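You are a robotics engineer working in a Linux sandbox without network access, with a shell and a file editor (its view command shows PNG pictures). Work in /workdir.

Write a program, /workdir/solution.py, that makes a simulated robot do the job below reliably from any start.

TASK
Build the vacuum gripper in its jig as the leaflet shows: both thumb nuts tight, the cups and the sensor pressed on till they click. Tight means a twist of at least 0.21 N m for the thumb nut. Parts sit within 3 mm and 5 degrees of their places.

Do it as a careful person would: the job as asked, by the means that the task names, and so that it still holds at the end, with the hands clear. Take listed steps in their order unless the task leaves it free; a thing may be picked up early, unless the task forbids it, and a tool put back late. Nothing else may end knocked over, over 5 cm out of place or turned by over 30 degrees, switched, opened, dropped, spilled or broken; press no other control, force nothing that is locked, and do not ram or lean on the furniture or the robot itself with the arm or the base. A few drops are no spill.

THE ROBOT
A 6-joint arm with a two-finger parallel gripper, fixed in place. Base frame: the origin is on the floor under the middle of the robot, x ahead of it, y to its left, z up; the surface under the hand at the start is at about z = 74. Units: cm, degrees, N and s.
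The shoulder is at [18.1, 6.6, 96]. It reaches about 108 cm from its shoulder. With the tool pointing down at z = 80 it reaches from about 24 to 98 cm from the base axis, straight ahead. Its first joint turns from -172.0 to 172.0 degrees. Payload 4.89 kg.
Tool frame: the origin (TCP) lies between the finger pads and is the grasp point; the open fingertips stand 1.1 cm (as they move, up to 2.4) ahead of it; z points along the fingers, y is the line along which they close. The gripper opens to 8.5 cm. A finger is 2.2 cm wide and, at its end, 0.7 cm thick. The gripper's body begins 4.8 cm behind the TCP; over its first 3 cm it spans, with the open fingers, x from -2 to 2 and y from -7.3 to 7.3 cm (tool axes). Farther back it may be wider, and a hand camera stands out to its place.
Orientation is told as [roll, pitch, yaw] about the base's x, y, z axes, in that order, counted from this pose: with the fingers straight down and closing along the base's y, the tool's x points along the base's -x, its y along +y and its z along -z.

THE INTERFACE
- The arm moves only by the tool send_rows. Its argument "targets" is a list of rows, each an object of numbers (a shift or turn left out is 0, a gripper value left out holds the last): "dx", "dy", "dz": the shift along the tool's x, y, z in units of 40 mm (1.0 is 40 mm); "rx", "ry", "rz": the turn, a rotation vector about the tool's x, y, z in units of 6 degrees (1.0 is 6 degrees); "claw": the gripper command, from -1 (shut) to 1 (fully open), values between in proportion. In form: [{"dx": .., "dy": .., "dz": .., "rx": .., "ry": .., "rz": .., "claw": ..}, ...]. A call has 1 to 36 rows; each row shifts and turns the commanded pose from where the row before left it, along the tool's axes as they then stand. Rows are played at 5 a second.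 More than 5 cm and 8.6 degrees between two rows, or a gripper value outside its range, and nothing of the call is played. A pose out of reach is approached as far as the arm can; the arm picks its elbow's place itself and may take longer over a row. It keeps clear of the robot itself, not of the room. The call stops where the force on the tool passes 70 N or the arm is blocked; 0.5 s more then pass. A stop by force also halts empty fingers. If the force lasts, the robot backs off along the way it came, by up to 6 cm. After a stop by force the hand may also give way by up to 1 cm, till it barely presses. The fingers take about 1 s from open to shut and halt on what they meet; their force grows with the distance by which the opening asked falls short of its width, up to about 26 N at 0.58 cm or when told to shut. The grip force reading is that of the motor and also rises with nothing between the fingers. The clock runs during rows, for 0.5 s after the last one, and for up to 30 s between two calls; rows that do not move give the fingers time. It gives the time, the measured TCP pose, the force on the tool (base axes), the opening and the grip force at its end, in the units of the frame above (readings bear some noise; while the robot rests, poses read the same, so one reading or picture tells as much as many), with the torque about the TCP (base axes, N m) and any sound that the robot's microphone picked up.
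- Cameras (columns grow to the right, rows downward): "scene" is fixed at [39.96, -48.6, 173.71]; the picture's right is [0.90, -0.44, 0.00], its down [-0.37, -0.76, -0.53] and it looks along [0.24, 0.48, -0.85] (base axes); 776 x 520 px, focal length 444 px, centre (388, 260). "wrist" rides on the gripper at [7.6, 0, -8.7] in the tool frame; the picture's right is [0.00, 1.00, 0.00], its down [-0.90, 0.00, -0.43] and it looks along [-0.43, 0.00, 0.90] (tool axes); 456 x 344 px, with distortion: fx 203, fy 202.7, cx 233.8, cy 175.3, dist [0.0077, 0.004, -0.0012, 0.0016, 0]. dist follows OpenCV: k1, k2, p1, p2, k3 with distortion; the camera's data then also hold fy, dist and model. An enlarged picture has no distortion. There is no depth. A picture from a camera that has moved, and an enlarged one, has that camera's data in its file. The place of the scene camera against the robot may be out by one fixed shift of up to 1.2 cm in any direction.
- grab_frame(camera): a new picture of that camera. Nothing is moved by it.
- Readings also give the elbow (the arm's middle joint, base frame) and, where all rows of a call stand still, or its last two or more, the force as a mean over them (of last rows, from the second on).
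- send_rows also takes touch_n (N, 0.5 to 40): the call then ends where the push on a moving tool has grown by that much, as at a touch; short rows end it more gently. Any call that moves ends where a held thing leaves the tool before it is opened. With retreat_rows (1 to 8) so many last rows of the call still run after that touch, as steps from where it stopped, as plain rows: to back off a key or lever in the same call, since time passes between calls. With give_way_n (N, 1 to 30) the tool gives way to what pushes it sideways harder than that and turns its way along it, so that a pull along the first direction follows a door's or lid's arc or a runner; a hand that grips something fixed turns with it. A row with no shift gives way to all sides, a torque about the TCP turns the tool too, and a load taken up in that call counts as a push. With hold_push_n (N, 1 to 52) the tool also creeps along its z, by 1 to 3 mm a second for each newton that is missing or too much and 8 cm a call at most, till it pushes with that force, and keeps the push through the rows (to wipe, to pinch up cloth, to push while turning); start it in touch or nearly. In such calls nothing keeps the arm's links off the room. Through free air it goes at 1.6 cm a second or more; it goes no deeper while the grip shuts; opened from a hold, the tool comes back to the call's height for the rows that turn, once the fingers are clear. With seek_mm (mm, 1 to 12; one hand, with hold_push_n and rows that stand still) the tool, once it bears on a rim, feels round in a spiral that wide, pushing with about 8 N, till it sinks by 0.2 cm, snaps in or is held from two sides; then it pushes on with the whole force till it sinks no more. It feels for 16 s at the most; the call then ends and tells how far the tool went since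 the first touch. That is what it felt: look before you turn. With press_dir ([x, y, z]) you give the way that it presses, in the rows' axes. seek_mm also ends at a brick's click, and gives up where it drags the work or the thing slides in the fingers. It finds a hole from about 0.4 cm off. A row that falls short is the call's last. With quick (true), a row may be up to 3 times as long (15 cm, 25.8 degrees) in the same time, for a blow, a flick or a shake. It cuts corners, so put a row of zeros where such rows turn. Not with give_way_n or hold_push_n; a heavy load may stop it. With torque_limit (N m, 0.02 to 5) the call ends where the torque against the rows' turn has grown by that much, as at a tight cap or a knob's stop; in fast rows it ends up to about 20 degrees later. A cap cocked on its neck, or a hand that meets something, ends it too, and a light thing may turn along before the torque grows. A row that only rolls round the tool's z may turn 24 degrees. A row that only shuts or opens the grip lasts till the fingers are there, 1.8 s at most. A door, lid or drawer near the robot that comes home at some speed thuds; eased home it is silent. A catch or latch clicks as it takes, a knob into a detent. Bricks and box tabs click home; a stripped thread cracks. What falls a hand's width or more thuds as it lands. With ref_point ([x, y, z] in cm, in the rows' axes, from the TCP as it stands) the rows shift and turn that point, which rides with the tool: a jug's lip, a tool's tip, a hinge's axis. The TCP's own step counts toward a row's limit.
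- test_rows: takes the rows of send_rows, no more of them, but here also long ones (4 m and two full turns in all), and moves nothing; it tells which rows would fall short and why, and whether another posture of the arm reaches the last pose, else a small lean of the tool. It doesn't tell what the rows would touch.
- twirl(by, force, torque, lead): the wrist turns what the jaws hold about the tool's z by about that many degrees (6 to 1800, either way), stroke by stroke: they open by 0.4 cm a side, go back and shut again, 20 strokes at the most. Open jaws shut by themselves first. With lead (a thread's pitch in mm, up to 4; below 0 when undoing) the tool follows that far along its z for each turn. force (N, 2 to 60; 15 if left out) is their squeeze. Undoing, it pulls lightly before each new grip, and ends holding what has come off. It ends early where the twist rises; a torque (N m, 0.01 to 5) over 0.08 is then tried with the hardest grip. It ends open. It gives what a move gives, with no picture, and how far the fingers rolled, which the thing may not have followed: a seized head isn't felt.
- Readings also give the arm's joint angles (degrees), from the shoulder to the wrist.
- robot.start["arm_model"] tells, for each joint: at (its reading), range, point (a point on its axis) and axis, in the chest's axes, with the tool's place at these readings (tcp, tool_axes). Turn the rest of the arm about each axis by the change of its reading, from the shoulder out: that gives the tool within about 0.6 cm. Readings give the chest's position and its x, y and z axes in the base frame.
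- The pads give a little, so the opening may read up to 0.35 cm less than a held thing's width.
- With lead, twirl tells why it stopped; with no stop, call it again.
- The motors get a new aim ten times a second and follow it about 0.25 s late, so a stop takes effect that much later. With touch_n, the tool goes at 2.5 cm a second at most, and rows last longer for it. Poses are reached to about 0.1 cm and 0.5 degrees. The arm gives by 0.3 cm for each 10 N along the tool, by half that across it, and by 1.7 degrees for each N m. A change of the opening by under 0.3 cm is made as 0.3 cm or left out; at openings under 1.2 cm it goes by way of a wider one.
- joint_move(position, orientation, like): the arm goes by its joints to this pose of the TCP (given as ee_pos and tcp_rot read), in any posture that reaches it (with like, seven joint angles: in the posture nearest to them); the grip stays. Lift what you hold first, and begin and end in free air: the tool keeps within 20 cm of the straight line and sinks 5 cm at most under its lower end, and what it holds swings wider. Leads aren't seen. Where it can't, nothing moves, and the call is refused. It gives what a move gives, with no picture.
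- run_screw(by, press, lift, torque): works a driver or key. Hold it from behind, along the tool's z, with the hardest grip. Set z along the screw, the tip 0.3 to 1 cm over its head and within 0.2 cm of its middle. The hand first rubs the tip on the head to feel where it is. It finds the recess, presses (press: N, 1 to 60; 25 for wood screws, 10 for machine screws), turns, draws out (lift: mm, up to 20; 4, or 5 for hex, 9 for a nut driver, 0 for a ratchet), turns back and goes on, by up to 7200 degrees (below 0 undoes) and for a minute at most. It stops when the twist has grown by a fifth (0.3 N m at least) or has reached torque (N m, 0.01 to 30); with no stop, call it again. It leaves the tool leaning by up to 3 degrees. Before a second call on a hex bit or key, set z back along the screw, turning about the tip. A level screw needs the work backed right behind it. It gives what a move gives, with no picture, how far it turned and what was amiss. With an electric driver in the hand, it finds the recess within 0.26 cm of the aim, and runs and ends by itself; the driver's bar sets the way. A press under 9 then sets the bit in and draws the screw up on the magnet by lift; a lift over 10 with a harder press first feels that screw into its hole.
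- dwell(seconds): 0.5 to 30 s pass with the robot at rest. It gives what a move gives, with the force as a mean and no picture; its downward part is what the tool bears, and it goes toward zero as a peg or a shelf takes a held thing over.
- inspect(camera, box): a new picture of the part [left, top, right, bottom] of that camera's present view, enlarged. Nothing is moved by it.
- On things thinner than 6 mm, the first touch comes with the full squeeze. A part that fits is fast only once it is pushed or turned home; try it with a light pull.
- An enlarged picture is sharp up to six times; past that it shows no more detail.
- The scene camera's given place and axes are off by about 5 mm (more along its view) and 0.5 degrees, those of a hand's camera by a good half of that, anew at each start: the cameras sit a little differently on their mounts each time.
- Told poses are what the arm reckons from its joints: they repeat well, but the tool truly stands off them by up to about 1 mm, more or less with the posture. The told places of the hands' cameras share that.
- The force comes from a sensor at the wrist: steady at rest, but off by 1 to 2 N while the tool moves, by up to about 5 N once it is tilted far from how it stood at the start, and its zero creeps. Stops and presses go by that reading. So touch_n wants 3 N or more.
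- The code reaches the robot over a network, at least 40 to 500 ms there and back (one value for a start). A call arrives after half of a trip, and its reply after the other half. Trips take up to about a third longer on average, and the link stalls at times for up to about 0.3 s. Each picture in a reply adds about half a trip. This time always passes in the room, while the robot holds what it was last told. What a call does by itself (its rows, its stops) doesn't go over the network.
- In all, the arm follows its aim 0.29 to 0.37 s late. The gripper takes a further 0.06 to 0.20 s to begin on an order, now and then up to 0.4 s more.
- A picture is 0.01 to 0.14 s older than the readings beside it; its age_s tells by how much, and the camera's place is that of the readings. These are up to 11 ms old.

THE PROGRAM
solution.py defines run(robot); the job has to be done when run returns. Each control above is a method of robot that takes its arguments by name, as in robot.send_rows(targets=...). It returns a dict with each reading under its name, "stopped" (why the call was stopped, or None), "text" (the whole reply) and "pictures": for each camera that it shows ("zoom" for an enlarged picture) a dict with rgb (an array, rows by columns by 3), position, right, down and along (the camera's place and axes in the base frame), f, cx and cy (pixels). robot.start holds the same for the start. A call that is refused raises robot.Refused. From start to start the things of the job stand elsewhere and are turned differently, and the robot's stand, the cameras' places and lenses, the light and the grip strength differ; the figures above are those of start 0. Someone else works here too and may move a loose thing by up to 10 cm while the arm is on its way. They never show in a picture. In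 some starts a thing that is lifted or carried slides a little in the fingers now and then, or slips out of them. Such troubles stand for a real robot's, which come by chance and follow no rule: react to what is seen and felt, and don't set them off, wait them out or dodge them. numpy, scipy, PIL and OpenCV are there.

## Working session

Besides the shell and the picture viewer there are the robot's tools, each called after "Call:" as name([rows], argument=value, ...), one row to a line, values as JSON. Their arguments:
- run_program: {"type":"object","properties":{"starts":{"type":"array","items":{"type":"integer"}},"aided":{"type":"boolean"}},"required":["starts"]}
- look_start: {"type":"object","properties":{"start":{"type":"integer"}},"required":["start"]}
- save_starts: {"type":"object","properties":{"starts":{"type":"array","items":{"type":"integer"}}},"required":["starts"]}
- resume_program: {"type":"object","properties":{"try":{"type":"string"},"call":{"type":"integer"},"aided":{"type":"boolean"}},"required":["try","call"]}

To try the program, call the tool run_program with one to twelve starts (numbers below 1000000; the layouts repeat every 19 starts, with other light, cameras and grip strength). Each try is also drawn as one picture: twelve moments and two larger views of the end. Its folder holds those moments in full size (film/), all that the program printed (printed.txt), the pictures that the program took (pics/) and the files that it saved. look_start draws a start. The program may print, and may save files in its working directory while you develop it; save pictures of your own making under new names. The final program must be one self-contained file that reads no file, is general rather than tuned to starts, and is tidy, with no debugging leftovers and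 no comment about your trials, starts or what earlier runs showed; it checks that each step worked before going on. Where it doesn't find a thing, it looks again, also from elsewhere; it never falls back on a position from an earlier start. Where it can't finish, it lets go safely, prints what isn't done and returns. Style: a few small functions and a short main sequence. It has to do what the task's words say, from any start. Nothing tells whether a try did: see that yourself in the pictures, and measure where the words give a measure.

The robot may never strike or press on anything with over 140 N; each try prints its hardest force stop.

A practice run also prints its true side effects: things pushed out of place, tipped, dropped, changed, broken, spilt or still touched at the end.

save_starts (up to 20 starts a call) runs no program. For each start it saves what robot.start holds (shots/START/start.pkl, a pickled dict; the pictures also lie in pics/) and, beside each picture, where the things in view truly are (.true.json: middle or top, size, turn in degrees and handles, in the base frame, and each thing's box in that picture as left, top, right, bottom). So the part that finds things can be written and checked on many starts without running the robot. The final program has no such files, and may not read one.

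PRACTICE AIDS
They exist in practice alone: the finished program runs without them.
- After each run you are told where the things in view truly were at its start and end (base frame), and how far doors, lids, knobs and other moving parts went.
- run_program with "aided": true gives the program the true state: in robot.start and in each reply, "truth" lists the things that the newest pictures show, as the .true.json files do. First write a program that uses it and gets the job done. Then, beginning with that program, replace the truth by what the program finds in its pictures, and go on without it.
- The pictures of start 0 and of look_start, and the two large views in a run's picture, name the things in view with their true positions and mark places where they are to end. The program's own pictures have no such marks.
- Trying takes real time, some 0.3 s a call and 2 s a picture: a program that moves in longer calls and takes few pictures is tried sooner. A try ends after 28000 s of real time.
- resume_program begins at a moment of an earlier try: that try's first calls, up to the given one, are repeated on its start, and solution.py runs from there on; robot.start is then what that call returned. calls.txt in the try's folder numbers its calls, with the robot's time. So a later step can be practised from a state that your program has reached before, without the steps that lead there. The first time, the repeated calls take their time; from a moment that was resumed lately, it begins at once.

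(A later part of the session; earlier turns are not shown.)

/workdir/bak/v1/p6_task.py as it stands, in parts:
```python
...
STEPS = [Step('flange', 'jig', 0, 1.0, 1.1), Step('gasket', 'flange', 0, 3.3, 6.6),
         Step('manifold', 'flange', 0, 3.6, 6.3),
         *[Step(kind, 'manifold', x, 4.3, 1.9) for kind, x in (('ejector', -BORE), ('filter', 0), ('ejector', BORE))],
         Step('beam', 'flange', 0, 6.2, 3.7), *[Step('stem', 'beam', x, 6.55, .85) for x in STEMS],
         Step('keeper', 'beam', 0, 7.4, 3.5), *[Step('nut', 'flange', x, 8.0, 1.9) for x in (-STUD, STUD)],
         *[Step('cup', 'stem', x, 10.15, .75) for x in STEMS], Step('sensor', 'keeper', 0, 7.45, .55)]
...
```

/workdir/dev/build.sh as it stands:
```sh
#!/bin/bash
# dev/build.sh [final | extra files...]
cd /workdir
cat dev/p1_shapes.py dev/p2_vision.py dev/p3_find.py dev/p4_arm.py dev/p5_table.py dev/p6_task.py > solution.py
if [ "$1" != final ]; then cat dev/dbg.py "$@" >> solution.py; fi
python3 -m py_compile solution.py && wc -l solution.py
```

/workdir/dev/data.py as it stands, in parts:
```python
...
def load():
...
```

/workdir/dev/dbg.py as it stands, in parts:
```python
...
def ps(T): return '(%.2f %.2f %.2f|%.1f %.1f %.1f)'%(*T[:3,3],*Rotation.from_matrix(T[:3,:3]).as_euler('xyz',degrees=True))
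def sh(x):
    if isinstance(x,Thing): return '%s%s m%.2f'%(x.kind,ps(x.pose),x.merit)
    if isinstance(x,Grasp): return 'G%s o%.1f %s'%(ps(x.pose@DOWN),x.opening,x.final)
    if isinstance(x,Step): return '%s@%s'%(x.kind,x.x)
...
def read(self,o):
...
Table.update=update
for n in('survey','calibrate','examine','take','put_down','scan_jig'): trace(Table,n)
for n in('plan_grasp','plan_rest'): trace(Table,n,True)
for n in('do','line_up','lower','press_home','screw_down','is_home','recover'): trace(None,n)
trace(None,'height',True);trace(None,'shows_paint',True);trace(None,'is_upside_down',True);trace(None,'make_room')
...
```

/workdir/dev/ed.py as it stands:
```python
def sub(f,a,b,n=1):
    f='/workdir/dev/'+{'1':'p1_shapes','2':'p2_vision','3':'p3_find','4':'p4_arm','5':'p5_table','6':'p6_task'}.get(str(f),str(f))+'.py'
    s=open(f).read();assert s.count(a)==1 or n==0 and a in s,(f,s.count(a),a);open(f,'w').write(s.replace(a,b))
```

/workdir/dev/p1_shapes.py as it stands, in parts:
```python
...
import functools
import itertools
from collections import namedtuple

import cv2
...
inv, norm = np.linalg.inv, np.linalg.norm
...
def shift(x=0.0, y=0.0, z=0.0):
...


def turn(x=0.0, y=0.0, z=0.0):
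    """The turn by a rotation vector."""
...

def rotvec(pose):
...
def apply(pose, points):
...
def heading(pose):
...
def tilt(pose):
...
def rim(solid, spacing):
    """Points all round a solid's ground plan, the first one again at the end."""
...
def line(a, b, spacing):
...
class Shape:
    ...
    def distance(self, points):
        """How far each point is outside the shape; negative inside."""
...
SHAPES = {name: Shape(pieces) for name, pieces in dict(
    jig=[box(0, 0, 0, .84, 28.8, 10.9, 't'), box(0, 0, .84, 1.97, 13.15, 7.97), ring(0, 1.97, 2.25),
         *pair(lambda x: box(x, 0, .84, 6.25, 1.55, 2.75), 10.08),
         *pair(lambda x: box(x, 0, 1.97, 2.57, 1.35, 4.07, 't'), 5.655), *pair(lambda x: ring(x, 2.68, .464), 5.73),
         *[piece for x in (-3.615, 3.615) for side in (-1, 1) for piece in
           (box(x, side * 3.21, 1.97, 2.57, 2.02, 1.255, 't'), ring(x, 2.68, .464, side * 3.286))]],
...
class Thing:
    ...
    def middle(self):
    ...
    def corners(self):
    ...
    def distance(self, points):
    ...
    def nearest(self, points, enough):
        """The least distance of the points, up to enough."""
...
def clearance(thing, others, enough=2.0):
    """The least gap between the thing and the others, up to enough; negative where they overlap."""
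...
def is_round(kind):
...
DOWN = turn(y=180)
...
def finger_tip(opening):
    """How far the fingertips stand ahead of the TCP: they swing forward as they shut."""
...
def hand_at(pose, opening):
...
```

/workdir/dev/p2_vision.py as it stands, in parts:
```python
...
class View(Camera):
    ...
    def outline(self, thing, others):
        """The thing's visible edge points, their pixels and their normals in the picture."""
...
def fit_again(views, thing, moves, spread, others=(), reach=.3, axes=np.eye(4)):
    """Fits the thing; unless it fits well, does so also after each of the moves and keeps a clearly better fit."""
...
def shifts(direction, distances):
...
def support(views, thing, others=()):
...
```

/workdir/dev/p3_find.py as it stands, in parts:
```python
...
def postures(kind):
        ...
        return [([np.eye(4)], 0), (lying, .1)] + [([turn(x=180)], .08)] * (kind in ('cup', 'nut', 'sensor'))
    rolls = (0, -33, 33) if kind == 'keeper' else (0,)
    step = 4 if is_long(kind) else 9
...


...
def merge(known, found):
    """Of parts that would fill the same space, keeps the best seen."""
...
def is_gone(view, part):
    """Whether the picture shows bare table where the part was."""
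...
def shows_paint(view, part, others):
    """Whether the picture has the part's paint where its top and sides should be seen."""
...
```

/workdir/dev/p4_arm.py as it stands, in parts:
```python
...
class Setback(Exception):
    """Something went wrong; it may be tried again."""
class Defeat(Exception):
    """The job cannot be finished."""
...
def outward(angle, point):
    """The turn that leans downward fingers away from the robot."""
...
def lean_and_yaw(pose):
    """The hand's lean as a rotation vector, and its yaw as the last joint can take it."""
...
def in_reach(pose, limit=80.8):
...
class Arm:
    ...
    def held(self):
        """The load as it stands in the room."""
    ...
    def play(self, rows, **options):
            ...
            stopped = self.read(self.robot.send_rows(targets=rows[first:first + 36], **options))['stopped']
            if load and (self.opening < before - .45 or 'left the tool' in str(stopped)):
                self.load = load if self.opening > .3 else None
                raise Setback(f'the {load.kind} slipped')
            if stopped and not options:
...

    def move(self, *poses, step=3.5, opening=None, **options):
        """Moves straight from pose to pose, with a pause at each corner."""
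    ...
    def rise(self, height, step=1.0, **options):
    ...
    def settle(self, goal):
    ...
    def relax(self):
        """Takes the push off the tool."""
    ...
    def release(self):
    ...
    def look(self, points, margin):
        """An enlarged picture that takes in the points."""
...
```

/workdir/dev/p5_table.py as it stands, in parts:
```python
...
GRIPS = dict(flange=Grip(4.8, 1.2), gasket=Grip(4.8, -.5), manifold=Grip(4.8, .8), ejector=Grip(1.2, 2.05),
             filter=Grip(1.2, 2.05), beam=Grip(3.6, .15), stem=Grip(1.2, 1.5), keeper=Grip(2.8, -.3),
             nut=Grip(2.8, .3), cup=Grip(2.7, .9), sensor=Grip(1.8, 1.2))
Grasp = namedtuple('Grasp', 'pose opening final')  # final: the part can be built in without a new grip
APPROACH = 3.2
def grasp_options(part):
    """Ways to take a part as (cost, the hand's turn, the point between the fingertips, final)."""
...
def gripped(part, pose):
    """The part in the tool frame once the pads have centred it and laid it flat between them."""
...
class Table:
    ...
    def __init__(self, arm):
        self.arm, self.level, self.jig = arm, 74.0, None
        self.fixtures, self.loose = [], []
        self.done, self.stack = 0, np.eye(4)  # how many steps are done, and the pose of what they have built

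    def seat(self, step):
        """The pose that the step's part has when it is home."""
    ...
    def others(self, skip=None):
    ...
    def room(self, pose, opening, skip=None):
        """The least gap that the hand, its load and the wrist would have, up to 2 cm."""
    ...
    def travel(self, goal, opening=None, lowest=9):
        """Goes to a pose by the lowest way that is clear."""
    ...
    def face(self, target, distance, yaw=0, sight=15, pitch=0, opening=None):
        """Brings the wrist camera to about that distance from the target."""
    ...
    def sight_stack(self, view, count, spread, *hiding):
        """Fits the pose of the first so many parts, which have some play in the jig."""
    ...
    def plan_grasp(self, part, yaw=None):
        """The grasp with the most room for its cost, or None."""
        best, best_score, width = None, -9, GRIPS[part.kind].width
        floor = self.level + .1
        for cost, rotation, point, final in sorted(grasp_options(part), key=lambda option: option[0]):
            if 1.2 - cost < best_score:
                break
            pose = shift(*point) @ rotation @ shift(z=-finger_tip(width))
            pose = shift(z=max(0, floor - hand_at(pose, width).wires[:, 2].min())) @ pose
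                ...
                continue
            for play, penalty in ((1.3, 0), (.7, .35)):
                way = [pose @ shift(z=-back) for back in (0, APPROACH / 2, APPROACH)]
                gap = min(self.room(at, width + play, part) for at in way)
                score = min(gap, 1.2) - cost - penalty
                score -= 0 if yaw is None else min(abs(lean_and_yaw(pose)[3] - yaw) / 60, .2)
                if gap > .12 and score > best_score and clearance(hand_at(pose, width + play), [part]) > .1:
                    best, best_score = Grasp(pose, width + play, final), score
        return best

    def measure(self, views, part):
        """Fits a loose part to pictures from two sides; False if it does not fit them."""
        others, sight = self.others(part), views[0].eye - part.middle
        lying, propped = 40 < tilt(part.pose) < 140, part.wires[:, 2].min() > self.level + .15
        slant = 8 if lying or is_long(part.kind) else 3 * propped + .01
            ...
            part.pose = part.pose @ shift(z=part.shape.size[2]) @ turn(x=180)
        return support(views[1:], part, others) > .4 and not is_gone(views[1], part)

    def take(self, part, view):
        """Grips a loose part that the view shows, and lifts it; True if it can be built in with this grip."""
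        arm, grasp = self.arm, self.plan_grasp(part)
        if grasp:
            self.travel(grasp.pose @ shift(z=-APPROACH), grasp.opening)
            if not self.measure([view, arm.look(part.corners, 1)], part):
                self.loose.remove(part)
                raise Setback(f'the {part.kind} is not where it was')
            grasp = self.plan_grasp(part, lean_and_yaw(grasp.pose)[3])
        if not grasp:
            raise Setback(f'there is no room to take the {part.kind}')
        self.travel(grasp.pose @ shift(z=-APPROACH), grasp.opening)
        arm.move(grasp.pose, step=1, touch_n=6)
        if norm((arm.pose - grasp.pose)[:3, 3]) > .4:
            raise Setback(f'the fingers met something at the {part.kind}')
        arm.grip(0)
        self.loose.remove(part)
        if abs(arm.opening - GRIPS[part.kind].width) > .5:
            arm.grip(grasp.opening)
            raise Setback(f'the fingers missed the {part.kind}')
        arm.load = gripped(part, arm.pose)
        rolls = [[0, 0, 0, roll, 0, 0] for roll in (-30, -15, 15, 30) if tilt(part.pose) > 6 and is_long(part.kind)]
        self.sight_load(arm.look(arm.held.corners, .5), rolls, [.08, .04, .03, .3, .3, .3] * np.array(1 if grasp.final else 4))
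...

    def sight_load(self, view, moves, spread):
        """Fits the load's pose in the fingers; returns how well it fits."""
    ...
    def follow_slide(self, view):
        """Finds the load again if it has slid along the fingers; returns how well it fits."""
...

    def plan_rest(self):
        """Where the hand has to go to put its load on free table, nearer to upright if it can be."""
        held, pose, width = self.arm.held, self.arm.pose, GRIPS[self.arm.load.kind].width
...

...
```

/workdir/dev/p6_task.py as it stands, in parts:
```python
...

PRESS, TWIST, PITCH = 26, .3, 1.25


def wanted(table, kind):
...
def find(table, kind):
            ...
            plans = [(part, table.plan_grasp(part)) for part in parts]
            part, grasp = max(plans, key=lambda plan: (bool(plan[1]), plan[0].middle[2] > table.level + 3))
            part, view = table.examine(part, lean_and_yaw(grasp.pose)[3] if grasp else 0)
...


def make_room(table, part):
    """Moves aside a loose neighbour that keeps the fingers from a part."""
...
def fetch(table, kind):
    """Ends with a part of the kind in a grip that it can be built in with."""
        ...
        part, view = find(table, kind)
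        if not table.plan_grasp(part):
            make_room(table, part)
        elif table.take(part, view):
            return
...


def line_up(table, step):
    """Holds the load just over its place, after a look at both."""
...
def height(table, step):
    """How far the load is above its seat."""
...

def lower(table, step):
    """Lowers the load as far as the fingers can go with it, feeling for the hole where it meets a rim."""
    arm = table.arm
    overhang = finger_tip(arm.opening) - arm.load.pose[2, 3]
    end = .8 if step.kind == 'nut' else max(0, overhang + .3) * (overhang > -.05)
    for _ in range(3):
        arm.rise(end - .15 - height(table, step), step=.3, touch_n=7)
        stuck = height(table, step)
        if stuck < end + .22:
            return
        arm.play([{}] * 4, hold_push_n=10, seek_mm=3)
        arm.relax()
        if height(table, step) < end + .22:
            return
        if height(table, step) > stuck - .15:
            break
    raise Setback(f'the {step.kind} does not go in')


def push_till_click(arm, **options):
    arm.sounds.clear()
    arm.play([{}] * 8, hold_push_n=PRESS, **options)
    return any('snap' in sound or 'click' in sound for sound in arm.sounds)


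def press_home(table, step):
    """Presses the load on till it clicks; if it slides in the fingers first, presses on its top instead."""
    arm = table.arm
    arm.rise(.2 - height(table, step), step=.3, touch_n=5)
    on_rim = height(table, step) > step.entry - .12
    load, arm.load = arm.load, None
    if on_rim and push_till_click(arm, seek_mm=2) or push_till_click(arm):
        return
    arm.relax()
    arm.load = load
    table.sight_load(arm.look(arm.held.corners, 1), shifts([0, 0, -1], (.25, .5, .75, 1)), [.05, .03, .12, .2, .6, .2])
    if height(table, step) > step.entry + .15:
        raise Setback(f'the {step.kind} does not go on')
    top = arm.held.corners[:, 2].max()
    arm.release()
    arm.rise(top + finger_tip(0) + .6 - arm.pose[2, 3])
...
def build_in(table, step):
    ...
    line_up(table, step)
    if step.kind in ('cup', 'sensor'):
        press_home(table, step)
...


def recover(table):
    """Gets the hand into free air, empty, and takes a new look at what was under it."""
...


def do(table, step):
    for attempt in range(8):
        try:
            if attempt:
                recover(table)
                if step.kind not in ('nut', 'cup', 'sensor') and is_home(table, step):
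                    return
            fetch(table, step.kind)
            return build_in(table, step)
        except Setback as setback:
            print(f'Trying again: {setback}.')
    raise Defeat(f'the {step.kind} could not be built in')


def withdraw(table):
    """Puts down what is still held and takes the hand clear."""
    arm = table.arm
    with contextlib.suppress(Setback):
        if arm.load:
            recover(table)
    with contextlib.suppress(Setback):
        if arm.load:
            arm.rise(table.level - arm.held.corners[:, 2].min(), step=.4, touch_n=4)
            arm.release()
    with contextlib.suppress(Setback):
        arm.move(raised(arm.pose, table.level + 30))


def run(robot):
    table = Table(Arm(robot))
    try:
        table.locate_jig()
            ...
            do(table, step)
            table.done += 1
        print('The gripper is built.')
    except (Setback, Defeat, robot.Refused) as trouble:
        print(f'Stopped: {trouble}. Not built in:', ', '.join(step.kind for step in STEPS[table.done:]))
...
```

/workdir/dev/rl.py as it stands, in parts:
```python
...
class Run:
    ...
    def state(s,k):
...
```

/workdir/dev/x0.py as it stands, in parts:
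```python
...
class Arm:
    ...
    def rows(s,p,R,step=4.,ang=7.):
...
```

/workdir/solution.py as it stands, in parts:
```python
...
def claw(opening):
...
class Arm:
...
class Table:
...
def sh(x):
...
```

```bash
cd /workdir; mkdir -p bak/v2 && cp dev/p[1-6]_*.py bak/v2/; cat > tmp/e1.py <<'EOF'
import sys; sys.path.insert(0,'dev')
from ed import sub
# 1 load cleared when it has left
sub(4,"""            if load and (self.opening < before - .45 or 'left the tool' in str(stopped)):
                self.load = load if self.opening > .3 else None
""","""            lost = self.opening < .3 or 'left the tool' in str(stopped)
            if load and (lost or self.opening < before - .45):
                self.load = None if lost else load
""")
# 7 on-edge keeper
sub(3,"rolls = (0, -33, 33) if kind == 'keeper' else (0,)","rolls = (0, -33, 33, 90) if kind == 'keeper' else (0,)")
# 3,4 grasp choice
sub(5,"Grasp = namedtuple('Grasp', 'pose opening final')","Grasp = namedtuple('Grasp', 'score pose opening final')")
sub(5,"""        self.fixtures, self.loose = [], []
""","""        self.fixtures, self.loose, self.failed_grasps = [], [], []
""")
sub(5,"""        \"\"\"The grasp with the most room for its cost, or None.\"\"\"
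        best, best_score, width = None, -9, GRIPS[part.kind].width
        floor = self.level + .1
        for cost, rotation, point, final in sorted(grasp_options(part), key=lambda option: option[0]):
            if 1.2 - cost < best_score:
                break
""","""        \"\"\"The grasp with the most room and the best view for its cost, or None.\"\"\"
        best, width, floor = None, GRIPS[part.kind].width, self.level + .1
        for cost, rotation, point, final in sorted(grasp_options(part), key=lambda option: option[0]):
            if best and 1.2 - cost < best.score:
                break
""")
sub(5,"""            for play, penalty in ((1.3, 0), (.7, .35)):
                way = [pose @ shift(z=-back) for back in (0, APPROACH / 2, APPROACH)]
                gap = min(self.room(at, width + play, part) for at in way)
                score = min(gap, 1.2) - cost - penalty
                score -= 0 if yaw is None else min(abs(lean_and_yaw(pose)[3] - yaw) / 60, .2)
                if gap > .12 and score > best_score and clearance(hand_at(pose, width + play), [part]) > .1:
                    best, best_score = Grasp(pose, width + play, final), score
        return best
""","""            way = [pose @ shift(z=-back) for back in (0, APPROACH / 2, APPROACH)]
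            sight = line(apply(way[-1], self.arm.mount[:3, 3]), part.middle, .4)[:-3]
            cost += .5 * any(thing.nearest(sight, .4) < .4 for thing in self.others(part))
            cost += .7 * sum(norm((pose - old)[:3, 3]) < 1.5 and norm(rotvec(inv(old) @ pose)) < 25 for old in self.failed_grasps)
            cost += 0 if yaw is None else min(abs(lean_and_yaw(pose)[3] - yaw) / 60, .2)
            for play, penalty in ((1.3, 0), (.7, .35)):
                gap = min(self.room(at, width + play, part) for at in way)
                grasp = Grasp(min(gap, 1.2) - cost - penalty, pose, width + play, final)
                if gap > .12 and (not best or grasp.score > best.score) and clearance(hand_at(pose, width + play), [part]) > .1:
                    best = grasp
        return best
""")
sub(5,"""        return support(views[1:], part, others) > .4 and not is_gone(views[1], part)
""","""        hidden = len(views[1].outline(part, others)[0]) < 25
        return hidden or support(views[1:], part, others) > .4 and not is_gone(views[1], part)
""")
sub(5,"""    def take(self, part, view):
        \"\"\"Grips a loose part that the view shows, and lifts it; True if it can be built in with this grip.\"\"\"
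        arm, grasp = self.arm, self.plan_grasp(part)
        if grasp:
            self.travel(grasp.pose @ shift(z=-APPROACH), grasp.opening)
            if not self.measure([view, arm.look(part.corners, 1)], part):
                self.loose.remove(part)
                raise Setback(f'the {part.kind} is not where it was')
            grasp = self.plan_grasp(part, lean_and_yaw(grasp.pose)[3])
        if not grasp:
            raise Setback(f'there is no room to take the {part.kind}')
        self.travel(grasp.pose @ shift(z=-APPROACH), grasp.opening)
        arm.move(grasp.pose, step=1, touch_n=6)
        if norm((arm.pose - grasp.pose)[:3, 3]) > .4:
            raise Setback(f'the fingers met something at the {part.kind}')
        arm.grip(0)
        self.loose.remove(part)
        if abs(arm.opening - GRIPS[part.kind].width) > .5:
            arm.grip(grasp.opening)
            raise Setback(f'the fingers missed the {part.kind}')
        arm.load = gripped(part, arm.pose)
""","""    def approach(self, part, yaw=None):
        \"\"\"Brings the open fingers over a loose part; returns the grasp, which counts as failed till it has held.\"\"\"
        grasp = self.plan_grasp(part, yaw)
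        if not grasp:
            raise Setback(f'there is no room to take the {part.kind}')
        self.failed_grasps.append(grasp.pose)
        self.travel(grasp.pose @ shift(z=-APPROACH), grasp.opening)
        return grasp

    def take(self, part, view):
        \"\"\"Grips a loose part that the view shows, and lifts it; True if it can be built in with this grip.\"\"\"
        arm = self.arm
        self.approach(part)
        if not self.measure([view, arm.look(part.corners, 1)], part):
            self.loose.remove(part)
            raise Setback(f'the {part.kind} is not where it was')
        grasp = self.approach(part, lean_and_yaw(self.failed_grasps.pop())[3])
        arm.move(grasp.pose, step=1, touch_n=6)
        if norm((arm.pose - grasp.pose)[:3, 3]) > .4:
            raise Setback(f'the fingers met something at the {part.kind}')
        arm.grip(0)
        self.loose.remove(part)
        if abs(arm.opening - GRIPS[part.kind].width) > .5:
            arm.grip(grasp.opening)
            raise Setback(f'the fingers missed the {part.kind}')
        self.failed_grasps.pop()
        arm.load = gripped(part, arm.pose)
""")
sub(5,"""    def plan_rest(self):
""","""    def is_leaning(self, part):
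        \"\"\"Whether it is the thin keeper with one long edge on the table; the fingers would tip it up.\"\"\"
        return part.kind == 'keeper' and abs(part.pose[2, 1]) > .2 and part.middle[2] < self.level + 1.9

    def lay_flat(self, strip):
        \"\"\"Pushes a leaning strip over with shut fingers.\"\"\"
        side = strip.pose[:3, 2] * [1, 1, 0] / norm(strip.pose[:2, 2])
        ways = (side, -side) if abs(strip.pose[2, 1]) > .95 else (side,)
        for lean, along, way, yaw in itertools.product((0, 8, 16), (0, -2, 2), ways, (0, 180)):
            point = np.r_[apply(strip.pose, [along, 0, .3])[:2], max(strip.corners[:, 2].max() - 1.3, self.level + .75)]
            pose = shift(*point) @ outward(lean, point) @ turn(z=heading(strip.pose) + yaw) @ DOWN @ shift(z=-finger_tip(0))
            start, end = shift(*-3.4 * way) @ pose, shift(*.5 * way) @ pose
            if all(in_reach(at, 80) and self.room(at, 0, strip) > .15 for at in (start, pose, end)):
                self.travel(shift(z=APPROACH) @ start, .1)
                self.arm.move(start, end, step=.5, touch_n=8)
                return self.arm.rise(APPROACH)
        raise Setback(f'there is no room to lay the {strip.kind} flat')

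    def plan_rest(self):
""")
sub(6,"key=lambda plan: (bool(plan[1]), plan[0].middle[2] > table.level + 3))","key=lambda plan: plan[1].score + 3 * (plan[0].middle[2] > table.level + 3) if plan[1] else -99)")
sub(6,"""        if not table.plan_grasp(part):
            make_room(table, part)
""","""        if table.is_leaning(part):
            table.lay_flat(part)
        elif not table.plan_grasp(part):
            make_room(table, part)
""")
s=open('dev/p6_task.py').read()
a=s.index('def lower(table, step):'); b=s.index('def recover(table):')
s=s[:a]+'''def lower(table, step):
    """Lowers the load as far as the fingers can go with it, feeling for the hole where it meets a rim."""
    arm = table.arm

    def to_go():
        overhang = finger_tip(arm.opening) - arm.load.pose[2, 3]
        return height(table, step) - (.8 if step.kind == 'nut' else (overhang + .3) * (overhang > -.05))

    for _ in range(3):
        arm.rise(-to_go() - .15, step=.3, touch_n=7)
        stuck = to_go()
        for remedy in (lambda: table.follow_slide(arm.look(arm.held.corners, .5)),
                       lambda: arm.play([{}] * 3, hold_push_n=9), lambda: arm.play([{}] * 4, hold_push_n=10, seek_mm=3)):
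            if to_go() > max(.22, stuck - .3):
                remedy()
        arm.relax()
        if to_go() < .22:
            return
        if to_go() > stuck - .15:
            break
    raise Setback(f'the {step.kind} does not go in')


def push_till_click(arm, **options):
    arm.sounds.clear()
    arm.play([{}] * 8, hold_push_n=PRESS, **options)
    arm.relax()
    return any('snap' in sound or 'click' in sound for sound in arm.sounds)


def press_home(table, step):
    """Presses the load on till it clicks, and lets go."""
    arm = table.arm
    arm.rise(.2 - height(table, step), step=.3, touch_n=5)
    on_rim = height(table, step) > step.entry - .12
    load, arm.load = arm.load, None
    if not (on_rim and push_till_click(arm, seek_mm=2) or push_till_click(arm)):
        arm.load = load
        table.sight_load(arm.look(arm.held.corners, 1), shifts([0, 0, -1], (.25, .5, .75, 1)), [.05, .03, .12, .2, .6, .2])
        if height(table, step) < step.entry + .15:
            arm.release()
        raise Setback(f'the {step.kind} did not click')
    arm.release()


def hand_over(table, point, opening):
    """The upright hand's pose, its fingers across the jig, with its fingertips at the point."""
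    return shift(*point) @ turn(z=np.copysign(1, lean_and_yaw(table.arm.pose)[3]) * 90 + heading(table.stack) - 90) \\
        @ DOWN @ shift(z=-finger_tip(opening))


def press_top(table, step, part):
    """Presses with shut fingers on a part that sits loosely on its place; True if it is home then."""
    arm, top = table.arm, hand_over(table, apply(part.pose, [0, 0, part.shape.size[2]]), 0)
    table.travel(shift(z=1) @ top, .1)
    arm.settle(shift(z=.5) @ top)
    clicked = push_till_click(arm)
    arm.rise(3, step=1.5)
    return clicked or is_home(table, step, seen_at_seat(table, step))


def screw_down(table, nut):
    """Turns a nut that sits on its stud till it is tight; True if it has run down the whole thread."""
    arm, grip = table.arm, hand_over(table, apply(nut.pose, [0, 0, GRIPS['nut'].tips]), 2.8)
    if arm.pose[2, 3] > grip[2, 3] + 1:
        table.travel(shift(z=2.5) @ grip, 4)
    arm.settle(grip)
    turned = 0
    for _ in range(6):
        reply = arm.read(arm.robot.twirl(by=1800, force=20, torque=TWIST, lead=PITCH))['text']
        turned += float(re.search(r'fingers rolled: *(-?[\\d.]+)', reply)[1])
        if 'torque asked for' in reply:
            arm.rise(4, step=1.5)
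            return turned > 1700
    raise Setback('the nut does not get tight')


def look_at_seat(table, step, yaw):
    """The step's part as it is seen on or over its seat, or None."""
    table.face(apply(table.seat(step), [0, 0, 1]), 17 + SHAPES[step.kind].size[2], yaw, 26)
    part = Thing(step.kind, table.seat(step))
    view = table.arm.look(part.corners, 3 if is_round(step.kind) else 1)
    table.sight_stack(view, table.done + 1, .15)
    part.pose, heights = table.seat(step), np.arange(.4, step.entry + .4, .4)
    share = fit_again([view], part, shifts([0, 0, 1], heights), [.04, .04, .3, .5, .5, .3], table.fixed, .25)
    if share > .4 and shows_paint(view, part, table.fixed) > .4:
        return part


def is_home(table, step, part):
    return bool(part) and abs((inv(table.seat(step)) @ part.pose)[2, 3]) < .35 and tilt(part.pose) < 3


def seen_at_seat(table, step):
    """Looks for the step's part on or over its seat, from a second side unless it is plainly home."""
    yaw = np.copysign(90, lean_and_yaw(table.arm.pose)[3])
    part = look_at_seat(table, step, yaw)
    return part if is_home(table, step, part) else look_at_seat(table, step, -yaw) or part


def build_in(table, step):
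    """Brings the load home and lets go."""
    arm, felt_home = table.arm, False
    line_up(table, step)
    if step.kind in SNAPS:
        press_home(table, step)
        felt_home = True
    else:
        lower(table, step)
        part = arm.held
        arm.release()
    if step.kind == 'nut':
        felt_home = screw_down(table, part)
    else:
        arm.rise(4, step=1.5)
    if not (is_home(table, step, seen_at_seat(table, step)) or felt_home):
        raise Setback(f'the {step.kind} is not home')


def finish_in_place(table, step):
    """Fastens the step's part if it has come to rest on its place; True if it is home. Else it counts as loose."""
    part = seen_at_seat(table, step)
    if not part:
        return False
    table.loose = [other for other in table.loose if part.distance(other.middle) > 0]
    if step.kind in SNAPS and press_top(table, step, part):
        return True
    if step.kind == 'nut':
        if screw_down(table, part) or is_home(table, step, seen_at_seat(table, step)):
            return True
        raise Setback('the nut is tight before it is down')
    if is_home(table, step, part):
        return True
    part.merit = 2
    table.loose = merge(table.loose, [part])
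    return False


'''+s[b:]
a=s.index('def do(table, step):'); b=s.index('def withdraw(table):')
s=s[:a]+'''def do(table, step):
    for attempt in range(10):
        try:
            if attempt:
                recover(table)
                if finish_in_place(table, step):
                    return
            fetch(table, step.kind)
            return build_in(table, step)
        except Setback as setback:
            print(f'Trying again: {setback}.')
    raise Defeat(f'the {step.kind} could not be built in')


def square_up(table):
    """Turns the gripper back in line by its outer cup if it has been pushed askew; the jig leaves it some play."""
    arm, cup = table.arm, STEPS[-2]
    for _ in range(2):
        twist = heading(inv(table.jig.pose) @ table.stack)
        if abs(twist) > .8:
            table.stack = table.stack @ turn(z=-twist)
            grip = hand_over(table, apply(table.seat(cup), [0, 0, GRIPS['cup'].tips]), 2.8)
            table.travel(shift(z=2.5) @ grip, 4.6)
            arm.settle(grip)
            arm.grip(2.5)
            arm.release()
            arm.rise(4, step=1.5)
            look_at_seat(table, cup, lean_and_yaw(arm.pose)[3])


'''+s[b:]
s=s.replace("""            table.done += 1
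        print(""","""            table.done += 1
        square_up(table)
        print(""")
s=s.replace("PRESS, TWIST, PITCH = 26, .3, 1.25\n","PRESS, TWIST, PITCH = 26, .3, 1.25\nSNAPS = ('cup', 'sensor')\n")
open('dev/p6_task.py','w').write(s)
sub(1,"import itertools\n","import itertools\nimport re\n")
sub('dbg',"'screw_down','is_home','recover')","'screw_down','seen_at_seat','finish_in_place','press_top','square_up','recover')")
sub('dbg',"'put_down','scan_jig')","'put_down','scan_jig','lay_flat')")
sub('dbg',"'G%s o%.1f %s'%(ps(x.pose@DOWN),x.opening,x.final)","'G%s o%.1f %s s%.2f'%(ps(x.pose@DOWN),x.opening,x.final,x.score)")
EOF
python3 tmp/e1.py && dev/build.sh; grep -h "twirl" runs/012_start36/calls.txt | head -2; grep -n "fingers rolled" -r runs/008_start1/printed.txt | head -2
```

```text
1492 solution.py
334 558.9 s twirl
335 622.4 s twirl
```

```bash
cd /workdir; cat > tmp/e2.py <<'EOF'
import sys; sys.path.insert(0,'dev')
from ed import sub
sub(6,'''def press_top(table, step, part):
    """Presses with shut fingers on a part that sits loosely on its place; True if it is home then."""''','''def press_top(table, part):
    """Presses with shut fingers on a part that sits loosely on its place; True if it clicks."""''')
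sub(6,"    return clicked or is_home(table, step, seen_at_seat(table, step))\n","    return clicked\n")
s=open('dev/p6_task.py').read()
a=s.index('def finish_in_place('); b=s.index('def recover(table):')
s=s[:a]+'''def finish_in_place(table, step):
    """Fastens the step's part if it has come to rest on its place; True if it is home. Else it counts as loose."""
    part, fasten = seen_at_seat(table, step), dict(nut=screw_down, cup=press_top, sensor=press_top).get(step.kind)
    if part:
        table.loose = [other for other in table.loose if part.distance(other.middle) > 0]
    if part and fasten:
        if fasten(table, part):
            return True
        part = seen_at_seat(table, step)
    if part and not is_home(table, step, part):
        if step.kind == 'nut':
            raise Setback('the nut is tight before it is down')
        part.merit = 2
        table.loose = merge(table.loose, [part])
    return is_home(table, step, part)


'''+s[b:]
s=s.replace("step.kind in SNAPS","step.kind in ('cup', 'sensor')").replace("SNAPS = ('cup', 'sensor')\n","")
s=s.replace("""        reply = arm.read(arm.robot.twirl(by=1800, force=20, torque=TWIST, lead=PITCH))['text']
        turned += float(re.search(r'fingers rolled: *(-?[\\d.]+)', reply)[1])
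        if 'torque asked for' in reply:
""","""        reply = arm.read(arm.robot.twirl(by=1800, force=20, torque=TWIST, lead=PITCH))
        turned += reply.get('fingers rolled', 0)
        if 'torque asked for' in reply['text']:
""")
open('dev/p6_task.py','w').write(s)
sub(1,"import re\n","")
EOF
python3 tmp/e2.py
cat > dev/drop.py <<'EOF'

# ======== DEV ONLY: practice drops
import random
DROP=dict(phase=None,now=None,kinds=KINDS,left=0)
RNG=[None];TRUTH=[[]]
NAMES=dict(flange='flange',gasket='gasket',manifold='manifold',ejector='ejector',filter='filter',beam='beam',stem='stem',keeper='keeper',nut='nut',cup='suction cup',sensor='sensor')
_play=Arm.play
def play(self,rows,**o):
    if self.load and DROP['left'] and DROP['phase']==DROP['now'] and any(any(k!='claw' for k in r) for r in rows):
        if DROP['skip']>0: DROP['skip']-=1;return _play(self,rows,**o)
        k=RNG[0].randrange(min(len(rows),30));rows=[dict(r) for r in rows[:k+2]];rows[k].update(claw(self.opening+1.5))
        kind=self.load.kind;self.load=None;DROP['left']-=1
        self.read(self.robot.send_rows(targets=rows+[{}]));log('DROPPED',kind,DROP['phase'],'row',k,ps(self.pose@DOWN))
        self.grip(0);DROP['kind']=kind;choose();raise Setback('test drop')
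    return _play(self,rows,**o)
Arm.play=play
def choose():
    DROP['phase']=RNG[0].choice(['carry','carry','carry','settle']);DROP['skip']=RNG[0].choice([0,1,1]) if DROP['phase']=='carry' else 0
def phase(owner,name):
    f=getattr(owner,name)
    def g(*a,**k):
        DROP['now']=name
        try: return f(*a,**k)
        finally: DROP['now']=None
    setattr(owner,name,g)
phase(Table,'carry');phase(Arm,'settle')
_do2=do
def do(table,step):
    if not RNG[0]:
        RNG[0]=random.Random(SEED+int(table.jig.pose[0,3]*1000))
        insp=table.arm.robot.inspect
        class R:
            def __init__(s,r): s.r=r
            def __getattr__(s,n): return getattr(s.r,n)
            def inspect(s,**k):
                o=s.r.inspect(**k);TRUTH[0]=o.get('truth') or [];return o
        table.arm.robot=R(table.arm.robot)
    if table.done>=STOP: raise Defeat('test over')
    DROP['left']=TIMES*(step.kind in DROP['kinds']);DROP['kind']=None;choose()
    try: _do2(table,step);log('RESULT ok',sh(step),DROP['left'])
    except Defeat as e:
        log('RESULT FAILED',sh(step),e)
        if not is_round(step.kind): raise
        withdraw(table)
_upd2=Table.update
def update(self,view):
    _upd2(self,view)
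    if DROP.get('kind'):
        t=[(x['centre'],x['tilt'],x['yaw']) for x in TRUTH[0] if NAMES[DROP['kind']] in x['name']]
        if t: log('truth',DROP['kind'],t)
Table.update=update
if QUICK_NUT:
    _sd=screw_down
    def screw_down(table,nut):
        r=table.arm.robot
        class Q:
            def __getattr__(s,n): return getattr(r,n)
            def twirl(s,**k):
                o=dict(r.twirl(**dict(k,by=400)));log('keys',[k for k in o if k not in SKIP]);o['text']+='\ntorque asked for';o['fingers rolled']=2000;return o
        table.arm.robot=Q()
        try: return _sd(table,nut)
        finally: table.arm.robot=r
EOF
cat > tmp/cfg.py <<'EOF'
KINDS=('ejector','filter','stem','nut','cup','sensor');SEED=1;STOP=19;TIMES=1;QUICK_NUT=True
EOF
dev/build.sh tmp/cfg.py dev/drop.py; python3 - <<'EOF'
import pickle,glob
for f in glob.glob('/workdir/runs/008_start1/*.pkl'): print(f)
EOF
python3 - <<'EOF'
import sys; sys.path.insert(0,'/workdir/dev')
from rl import *
r=Run('012_start19'); st=r.state(11)
class A: pass
arm=A(); arm.load=None; arm.mount=r.mount; arm.opening=2.4; arm.pose=r.R[267]
arm.move=lambda *p,**k: print('move',[ps(q@DOWN) for q in p],k); arm.rise=lambda *a: print('rise')
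t=Table(arm); t.level=st['level']; t.fixtures=st['fixtures']; t.jig=t.fixtures[0]; t.loose=st['loose']; t.done=11; t.stack=st['stack']
k=[p for p in t.loose if p.kind=='keeper'][0]; print(ps(k.pose),t.is_leaning(k)); t.lay_flat(k)
import time
for p in t.loose:
    t0=time.time(); g=t.plan_grasp(p); print(p.kind,ps(g.pose@DOWN),round(g.score,2),round(time.time()-t0,2))
r=Run('012_start30'); st=r.state(8)
t=Table(arm); t.level=st['level']; t.fixtures=st['fixtures']; t.jig=t.fixtures[0]; t.loose=st['loose']; t.done=8; t.stack=st['stack']
for p in t.loose:
    if p.kind=='stem': t0=time.time(); g=t.plan_grasp(p); print(p.kind,ps(g.pose@DOWN),round(g.score,2),round(time.time()-t0,2))
EOF
```

```text
1551 solution.py
(86.10 -19.97 74.70|33.0 -0.0 83.8) True
move ['(82.89 -19.62 80.31|0.0 -0.0 83.8)'] {'opening': 0.1}
move ['(82.89 -19.62 77.11|0.0 -0.0 83.8)', '(86.76 -20.04 77.11|0.0 -0.0 83.8)'] {'step': 0.5, 'touch_n': 8}
rise
cup (54.57 -9.62 77.26|-0.0 -0.0 0.0) 1.2 0.04
cup (47.68 -38.12 77.26|0.0 -0.0 -0.0) 1.2 0.03
nut (61.14 29.57 76.66|0.0 -0.0 -0.0) 1.2 0.04
nut (94.21 30.41 76.63|0.0 -12.0 -30.0) -0.03 0.07
cup (79.50 -43.99 77.26|0.0 -0.0 -0.0) 1.2 0.03
cup (57.37 6.84 77.26|0.0 -0.0 -0.0) 1.2 0.03
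sensor (62.58 -35.48 77.56|-0.0 -0.0 0.0) 1.2 0.04
keeper (86.54 -17.50 76.46|0.0 -0.0 83.8) -1.26 2.89
stem (88.04 -8.96 77.92|0.0 -12.0 90.0) -0.56 4.38
stem (61.52 -22.92 77.97|0.0 -0.0 -0.0) 1.2 0.03
stem (72.48 -3.90 77.97|-0.0 -0.0 0.0) 1.2 0.03
```

Call:
run_program(starts=[19,26,30,5], aided=true)

```text
start 19: the program ran to its end; ended at 1535 s after 798 calls; force stops 0; side effects: none; picture: runs/013_start19/film.png
truly, at the start (base frame, cm): arm flange middle [83.0, 53.1, 78.5], turned -57.0 degrees; flat gasket middle [67.8, 38.2, 75.2], turned -91.0 degrees; vacuum manifold middle [50.3, 39.9, 75.3], turned 9.0 degrees; gripper beam middle [82.1, 23.9, 74.6], turned -76.0 degrees; keeper strip middle [86.1, -20.0, 75.0], turned -96.0 degrees; ejector cartridge middle [55.8, -23.6, 75.6], turned -86.0 degrees; filter cartridge middle [78.6, -30.4, 75.6], turned 50.0 degrees; ejector cartridge middle [71.3, -43.1, 75.6], turned -24.0 degrees; cup stem middle [58.5, -17.6, 76.2], turned 134.0 degrees; cup stem middle [49.9, -3.8, 76.2], turned 125.0 degrees; cup stem middle [58.9, -2.5, 76.2], turned 120.0 degrees; cup stem middle [64.5, -16.4, 76.2], turned 166.0 degrees; thumb nut middle [61.1, 29.5, 74.7], turned 34.0 degrees; thumb nut middle [94.8, 30.2, 74.7], turned -153.0 degrees; suction cup middle [57.4, 6.9, 75.2], turned -80.0 degrees; suction cup middle [54.6, -9.7, 75.2], turned 81.0 degrees
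truly, at the end (base frame, cm): arm flange middle [72.0, 2.0, 79.5], turned -90.0 degrees; flat gasket middle [72.1, 2.0, 77.5], turned -90.0 degrees; vacuum manifold middle [72.1, 2.1, 79.0], turned 90.0 degrees; gripper beam middle [72.1, 2.1, 80.9], turned -90.0 degrees; keeper strip middle [72.1, 2.1, 81.8], turned -90.0 degrees; cup stem middle [72.1, -10.0, 82.8], turned -146.0 degrees; cup stem middle [72.1, -6.1, 82.8], turned -146.0 degrees; cup stem middle [72.1, 10.3, 82.8], turned -72.0 degrees; cup stem middle [72.1, 14.0, 82.8], turned -173.0 degrees; thumb nut middle [72.0, -1.4, 83.5], turned 40.0 degrees; thumb nut middle [72.0, 5.4, 83.4], turned -102.0 degrees; suction cup middle [72.1, -10.0, 85.4], turned 10.0 degrees; suction cup middle [72.1, 10.3, 85.4], turned 31.0 degrees; suction cup middle [72.1, -6.1, 85.4], turned -73.0 degrees; suction cup middle [72.1, 14.0, 85.4], turned 58.0 degrees; part sensor middle [72.1, 2.1, 83.2], turned -162.0 degrees
Trying again: test drop.
Trying again: test drop.
Trying again: test drop.
Trying again: the beam slipped.
Trying again: test drop.
Trying again: test drop.
Trying again: test drop.
Trying again: test drop.
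Trying again: test drop.
Trying again: test drop.
Trying again: test drop.
Trying again: test drop.
Trying again: test drop.
Trying again: test drop.
Trying again: test drop.
The gripper is built.

start 26: the program ran to its end; ended at 2064 s after 1215 calls; force stops 0; side effects: none; picture: runs/013_start26/film.png
truly, at the start (base frame, cm): arm flange middle [66.9, 18.9, 78.5], turned -102.0 degrees; flat gasket middle [68.0, 33.5, 75.2], turned -90.0 degrees; vacuum manifold middle [56.2, 6.1, 75.3], turned 168.0 degrees; gripper beam middle [88.1, 30.4, 74.6], turned 1.0 degrees; keeper strip middle [85.7, -25.2, 75.0], turned -94.0 degrees; ejector cartridge middle [69.7, -19.8, 74.8], turned 155.0 degrees; filter cartridge middle [64.9, -39.4, 75.6], turned 104.0 degrees; ejector cartridge middle [62.7, -31.6, 75.6], turned 85.0 degrees; cup stem middle [85.3, 11.3, 76.2], turned 40.0 degrees; cup stem middle [80.7, -11.8, 76.2], turned 0.0 degrees; cup stem middle [60.3, -4.2, 76.2], turned -14.0 degrees; cup stem middle [87.5, 5.4, 76.2], turned -136.0 degrees; thumb nut middle [85.0, 38.0, 74.7], turned -26.0 degrees; thumb nut middle [61.3, 40.9, 74.7], turned -136.0 degrees; suction cup middle [56.0, -17.9, 75.2], turned 168.0 degrees; suction cup middle [58.4, -8.0, 75.2], turned -180.0 degrees
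truly, at the end (base frame, cm): arm flange middle [72.0, -3.0, 79.5], turned -90.0 degrees; vacuum manifold middle [72.0, -2.9, 79.0], turned 90.0 degrees; gripper beam middle [72.0, -3.0, 80.9], turned 90.0 degrees; keeper strip middle [72.0, -3.0, 81.8], turned -91.0 degrees; cup stem middle [72.0, -11.2, 82.8], turned 160.0 degrees; cup stem middle [72.0, 5.2, 82.8], turned 55.0 degrees; cup stem middle [66.6, 5.4, 75.4], turned 101.0 degrees; cup stem middle [71.9, -15.0, 82.8], turned -44.0 degrees; thumb nut middle [72.0, 0.4, 83.4], turned -62.0 degrees; thumb nut middle [72.0, -6.4, 83.5], turned -85.0 degrees; suction cup middle [72.0, -11.2, 85.4], turned -53.0 degrees; suction cup middle [71.9, -15.0, 85.4], turned -91.0 degrees; suction cup middle [72.0, 5.2, 85.4], turned -92.0 degrees; suction cup middle [72.0, 9.0, 83.3], turned -111.0 degrees; part sensor middle [72.0, -3.0, 83.2], turned 127.0 degrees; leaflet middle [100.8, -3.8, 87.3], turned -89.0 degrees
Trying again: test drop.
Trying again: test drop.
Trying again: test drop.
Trying again: test drop.
Trying again: test drop.
Trying again: test drop.
Trying again: there is no room to take the stem.
Trying again: there is no room to take the stem.
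Trying again: there is no room to take the stem.
Trying again: there is no room to take the stem.
Trying again: there is no room to take the stem.
Trying again: there is no room to take the stem.
Trying again: there is no room to take the stem.
Trying again: there is no room to take the stem.
Trying again: there is no room to take the stem.
Trying again: there is no room to take the stem.
Trying again: test drop.
Trying again: test drop.
Trying again: test drop.
Trying again: test drop.
Trying again: test drop.
Trying again: test drop.
Trying again: the cup did not click.
Trying again: there is no room to take the cup.
Trying again: the cup is not where it was.
Trying again: the cup did not click.
Trying again: there is no room to take the cup.
Trying again: the cup is not where it was.
Trying again: the cup did not click.
Trying again: there is no room to take the cup.
Trying again: the cup did not click.
Trying again: test drop.
The gripper is built.

start 30: the program ran to its end; ended at 2286 s after 1242 calls; force stops 0; side effects: none; picture: runs/013_start30/film.png
truly, at the start (base frame, cm): arm flange middle [77.4, 2.8, 78.5], turned -161.0 degrees; flat gasket middle [83.0, 43.5, 75.2], turned -90.0 degrees; vacuum manifold middle [72.1, 24.7, 75.3], turned -156.0 degrees; gripper beam middle [94.4, 34.2, 74.6], turned -70.0 degrees; keeper strip middle [98.0, -13.5, 75.3], turned -90.0 degrees; ejector cartridge middle [73.8, -26.9, 75.6], turned 121.0 degrees; filter cartridge middle [86.7, -33.2, 75.6], turned -50.0 degrees; ejector cartridge middle [65.2, -8.9, 75.6], turned 91.0 degrees; cup stem middle [72.5, -4.0, 76.2], turned 49.0 degrees; cup stem middle [62.0, -22.6, 76.2], turned -179.0 degrees; cup stem middle [88.2,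 -8.4, 76.2], turned -166.0 degrees; cup stem middle [71.0, -14.1, 76.2], turned 163.0 degrees; thumb nut middle [66.3, 4.3, 74.7], turned -82.0 degrees; thumb nut middle [70.3, 33.1, 74.7], turned 111.0 degrees; suction cup middle [59.1, -16.4, 75.2], turned 106.0 degrees; suction cup middle [63.7, 10.9, 75.2], turned -149.0 degrees
truly, at the end (base frame, cm): arm flange middle [87.0, 7.0, 79.5], turned -90.0 degrees; flat gasket middle [87.0, 7.0, 77.5], turned -90.0 degrees; vacuum manifold middle [87.1, 7.0, 79.0], turned -90.0 degrees; gripper beam middle [87.0, 7.0, 80.9], turned 91.0 degrees; keeper strip middle [87.0, 7.0, 81.8], turned -89.0 degrees; ejector cartridge middle [100.1, 6.7, 74.6], turned -179.0 degrees; cup stem middle [87.2, -1.2, 82.8], turned -136.0 degrees; cup stem middle [87.2, -5.0, 82.8], turned -77.0 degrees; cup stem middle [86.9, 19.0, 82.8], turned -161.0 degrees; cup stem middle [86.9, 15.3, 82.8], turned 20.0 degrees; thumb nut middle [87.0, 3.6, 83.4], turned -1.0 degrees; thumb nut middle [87.0, 10.4, 83.5], turned -61.0 degrees; suction cup middle [86.9, 19.0, 85.4], turned -162.0 degrees; suction cup middle [87.2, -5.0, 85.4], turned -47.0 degrees; suction cup middle [86.9, 15.3, 85.4], turned 135.0 degrees; suction cup middle [87.2, -1.2, 85.4], turned 100.0 degrees
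Trying again: the flange slipped.
Trying again: test drop.
Trying again: test drop.
Trying again: the filter is not home.
Trying again: the filter is not home.
Trying again: the filter cannot be got into a good grip.
Trying again: the filter cannot be got into a good grip.
Trying again: the filter is not home.
Trying again: the filter is not where it was.
Trying again: test drop.
Trying again: the stem has slid in the fingers.
Trying again: test drop.
Trying again: test drop.
Trying again: test drop.
Trying again: there is no clear way.
Trying again: test drop.
Trying again: test drop.
Trying again: the nut slipped.
Trying again: test drop.
Trying again: test drop.
Trying again: test drop.
Trying again: test drop.
Trying again: the cup cannot be got into a good grip.
Trying again: test drop.
Trying again: test drop.
The gripper is built.

start 5: the program ran to its end; ended at 2416 s after 1192 calls; force stops 0; side effects: none; picture: runs/013_start5/film.png
truly, at the start (base frame, cm): arm flange middle [83.9, 52.2, 78.5], turned 127.0 degrees; flat gasket middle [72.9, 48.1, 75.2], turned -85.0 degrees; vacuum manifold middle [89.2, 41.5, 75.3], turned 171.0 degrees; gripper beam middle [88.9, 20.6, 74.6], turned -83.0 degrees; keeper strip middle [88.0, -8.5, 75.3], turned -90.0 degrees; ejector cartridge middle [99.0, -14.1, 75.6], turned -32.0 degrees; filter cartridge middle [63.7, 14.7, 75.6], turned -76.0 degrees; ejector cartridge middle [70.5, -5.0, 75.6], turned -16.0 degrees; cup stem middle [76.9, -22.2, 76.2], turned -21.0 degrees; cup stem middle [92.9, -15.4, 76.2], turned 10.0 degrees; cup stem middle [77.1, -13.5, 76.2], turned -51.0 degrees; cup stem middle [53.2, -3.8, 76.2], turned 37.0 degrees; thumb nut middle [66.6, 20.9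, 74.7], turned -161.0 degrees; thumb nut middle [58.8, 31.2, 74.7], turned -28.0 degrees; suction cup middle [64.1, 2.4, 75.2], turned 43.0 degrees; suction cup middle [50.5, -17.2, 75.2], turned 107.0 degrees
truly, at the end (base frame, cm): arm flange middle [77.0, 12.0, 79.5], turned 90.0 degrees; vacuum manifold middle [77.0, 12.0, 79.0], turned -90.0 degrees; gripper beam middle [76.9, 12.0, 80.9], turned -90.0 degrees; keeper strip middle [76.9, 12.0, 81.8], turned -91.0 degrees; cup stem middle [77.0, 20.2, 82.8], turned 168.0 degrees; cup stem middle [76.9, 3.8, 82.8], turned 110.0 degrees; cup stem middle [73.8, -3.5, 74.7], turned -90.0 degrees; thumb nut middle [77.0, 15.4, 83.5], turned 162.0 degrees; thumb nut middle [77.0, 8.6, 83.4], turned 27.0 degrees; suction cup middle [76.9, 0.0, 85.4], turned 133.0 degrees; suction cup middle [77.0, 20.2, 85.4], turned -164.0 degrees; suction cup middle [77.1, 23.9, 83.3], turned -80.0 degrees; suction cup middle [76.9, 3.8, 85.4], turned 147.0 degrees; part sensor middle [76.9, 12.0, 83.2], turned -175.0 degrees; leaflet middle [104.9, 14.7, 87.3], turned -91.0 degrees
Trying again: test drop.
Trying again: test drop.
Trying again: test drop.
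Trying again: test drop.
Trying again: test drop.
Trying again: test drop.
Trying again: there is no room to take the stem.
Trying again: there is no room to take the stem.
Trying again: there is no room to take the stem.
Trying again: there is no room to take the stem.
Trying again: there is no room to take the stem.
Trying again: there is no room to take the stem.
Trying again: there is no room to take the stem.
Trying again: there is no room to take the stem.
Trying again: there is no room to take the stem.
Trying again: there is no room to take the stem.
Trying again: test drop.
Trying again: the nut is not where it was.
Trying again: test drop.
Trying again: test drop.
Trying again: test drop.
Trying again: test drop.
Trying again: test drop.
Trying again: the cup did not click.
Trying again: the cup is not where it was.
Trying again: the cup is not where it was.
Trying again: the cup is not where it was.
Trying again: the cup cannot be got into a good grip.
Trying again: the cup did not click.
Trying again: the cup is not where it was.
Trying again: the cup did not click.
Trying again: there is no room to take the cup.
Trying again: test drop.
The gripper is built.
```

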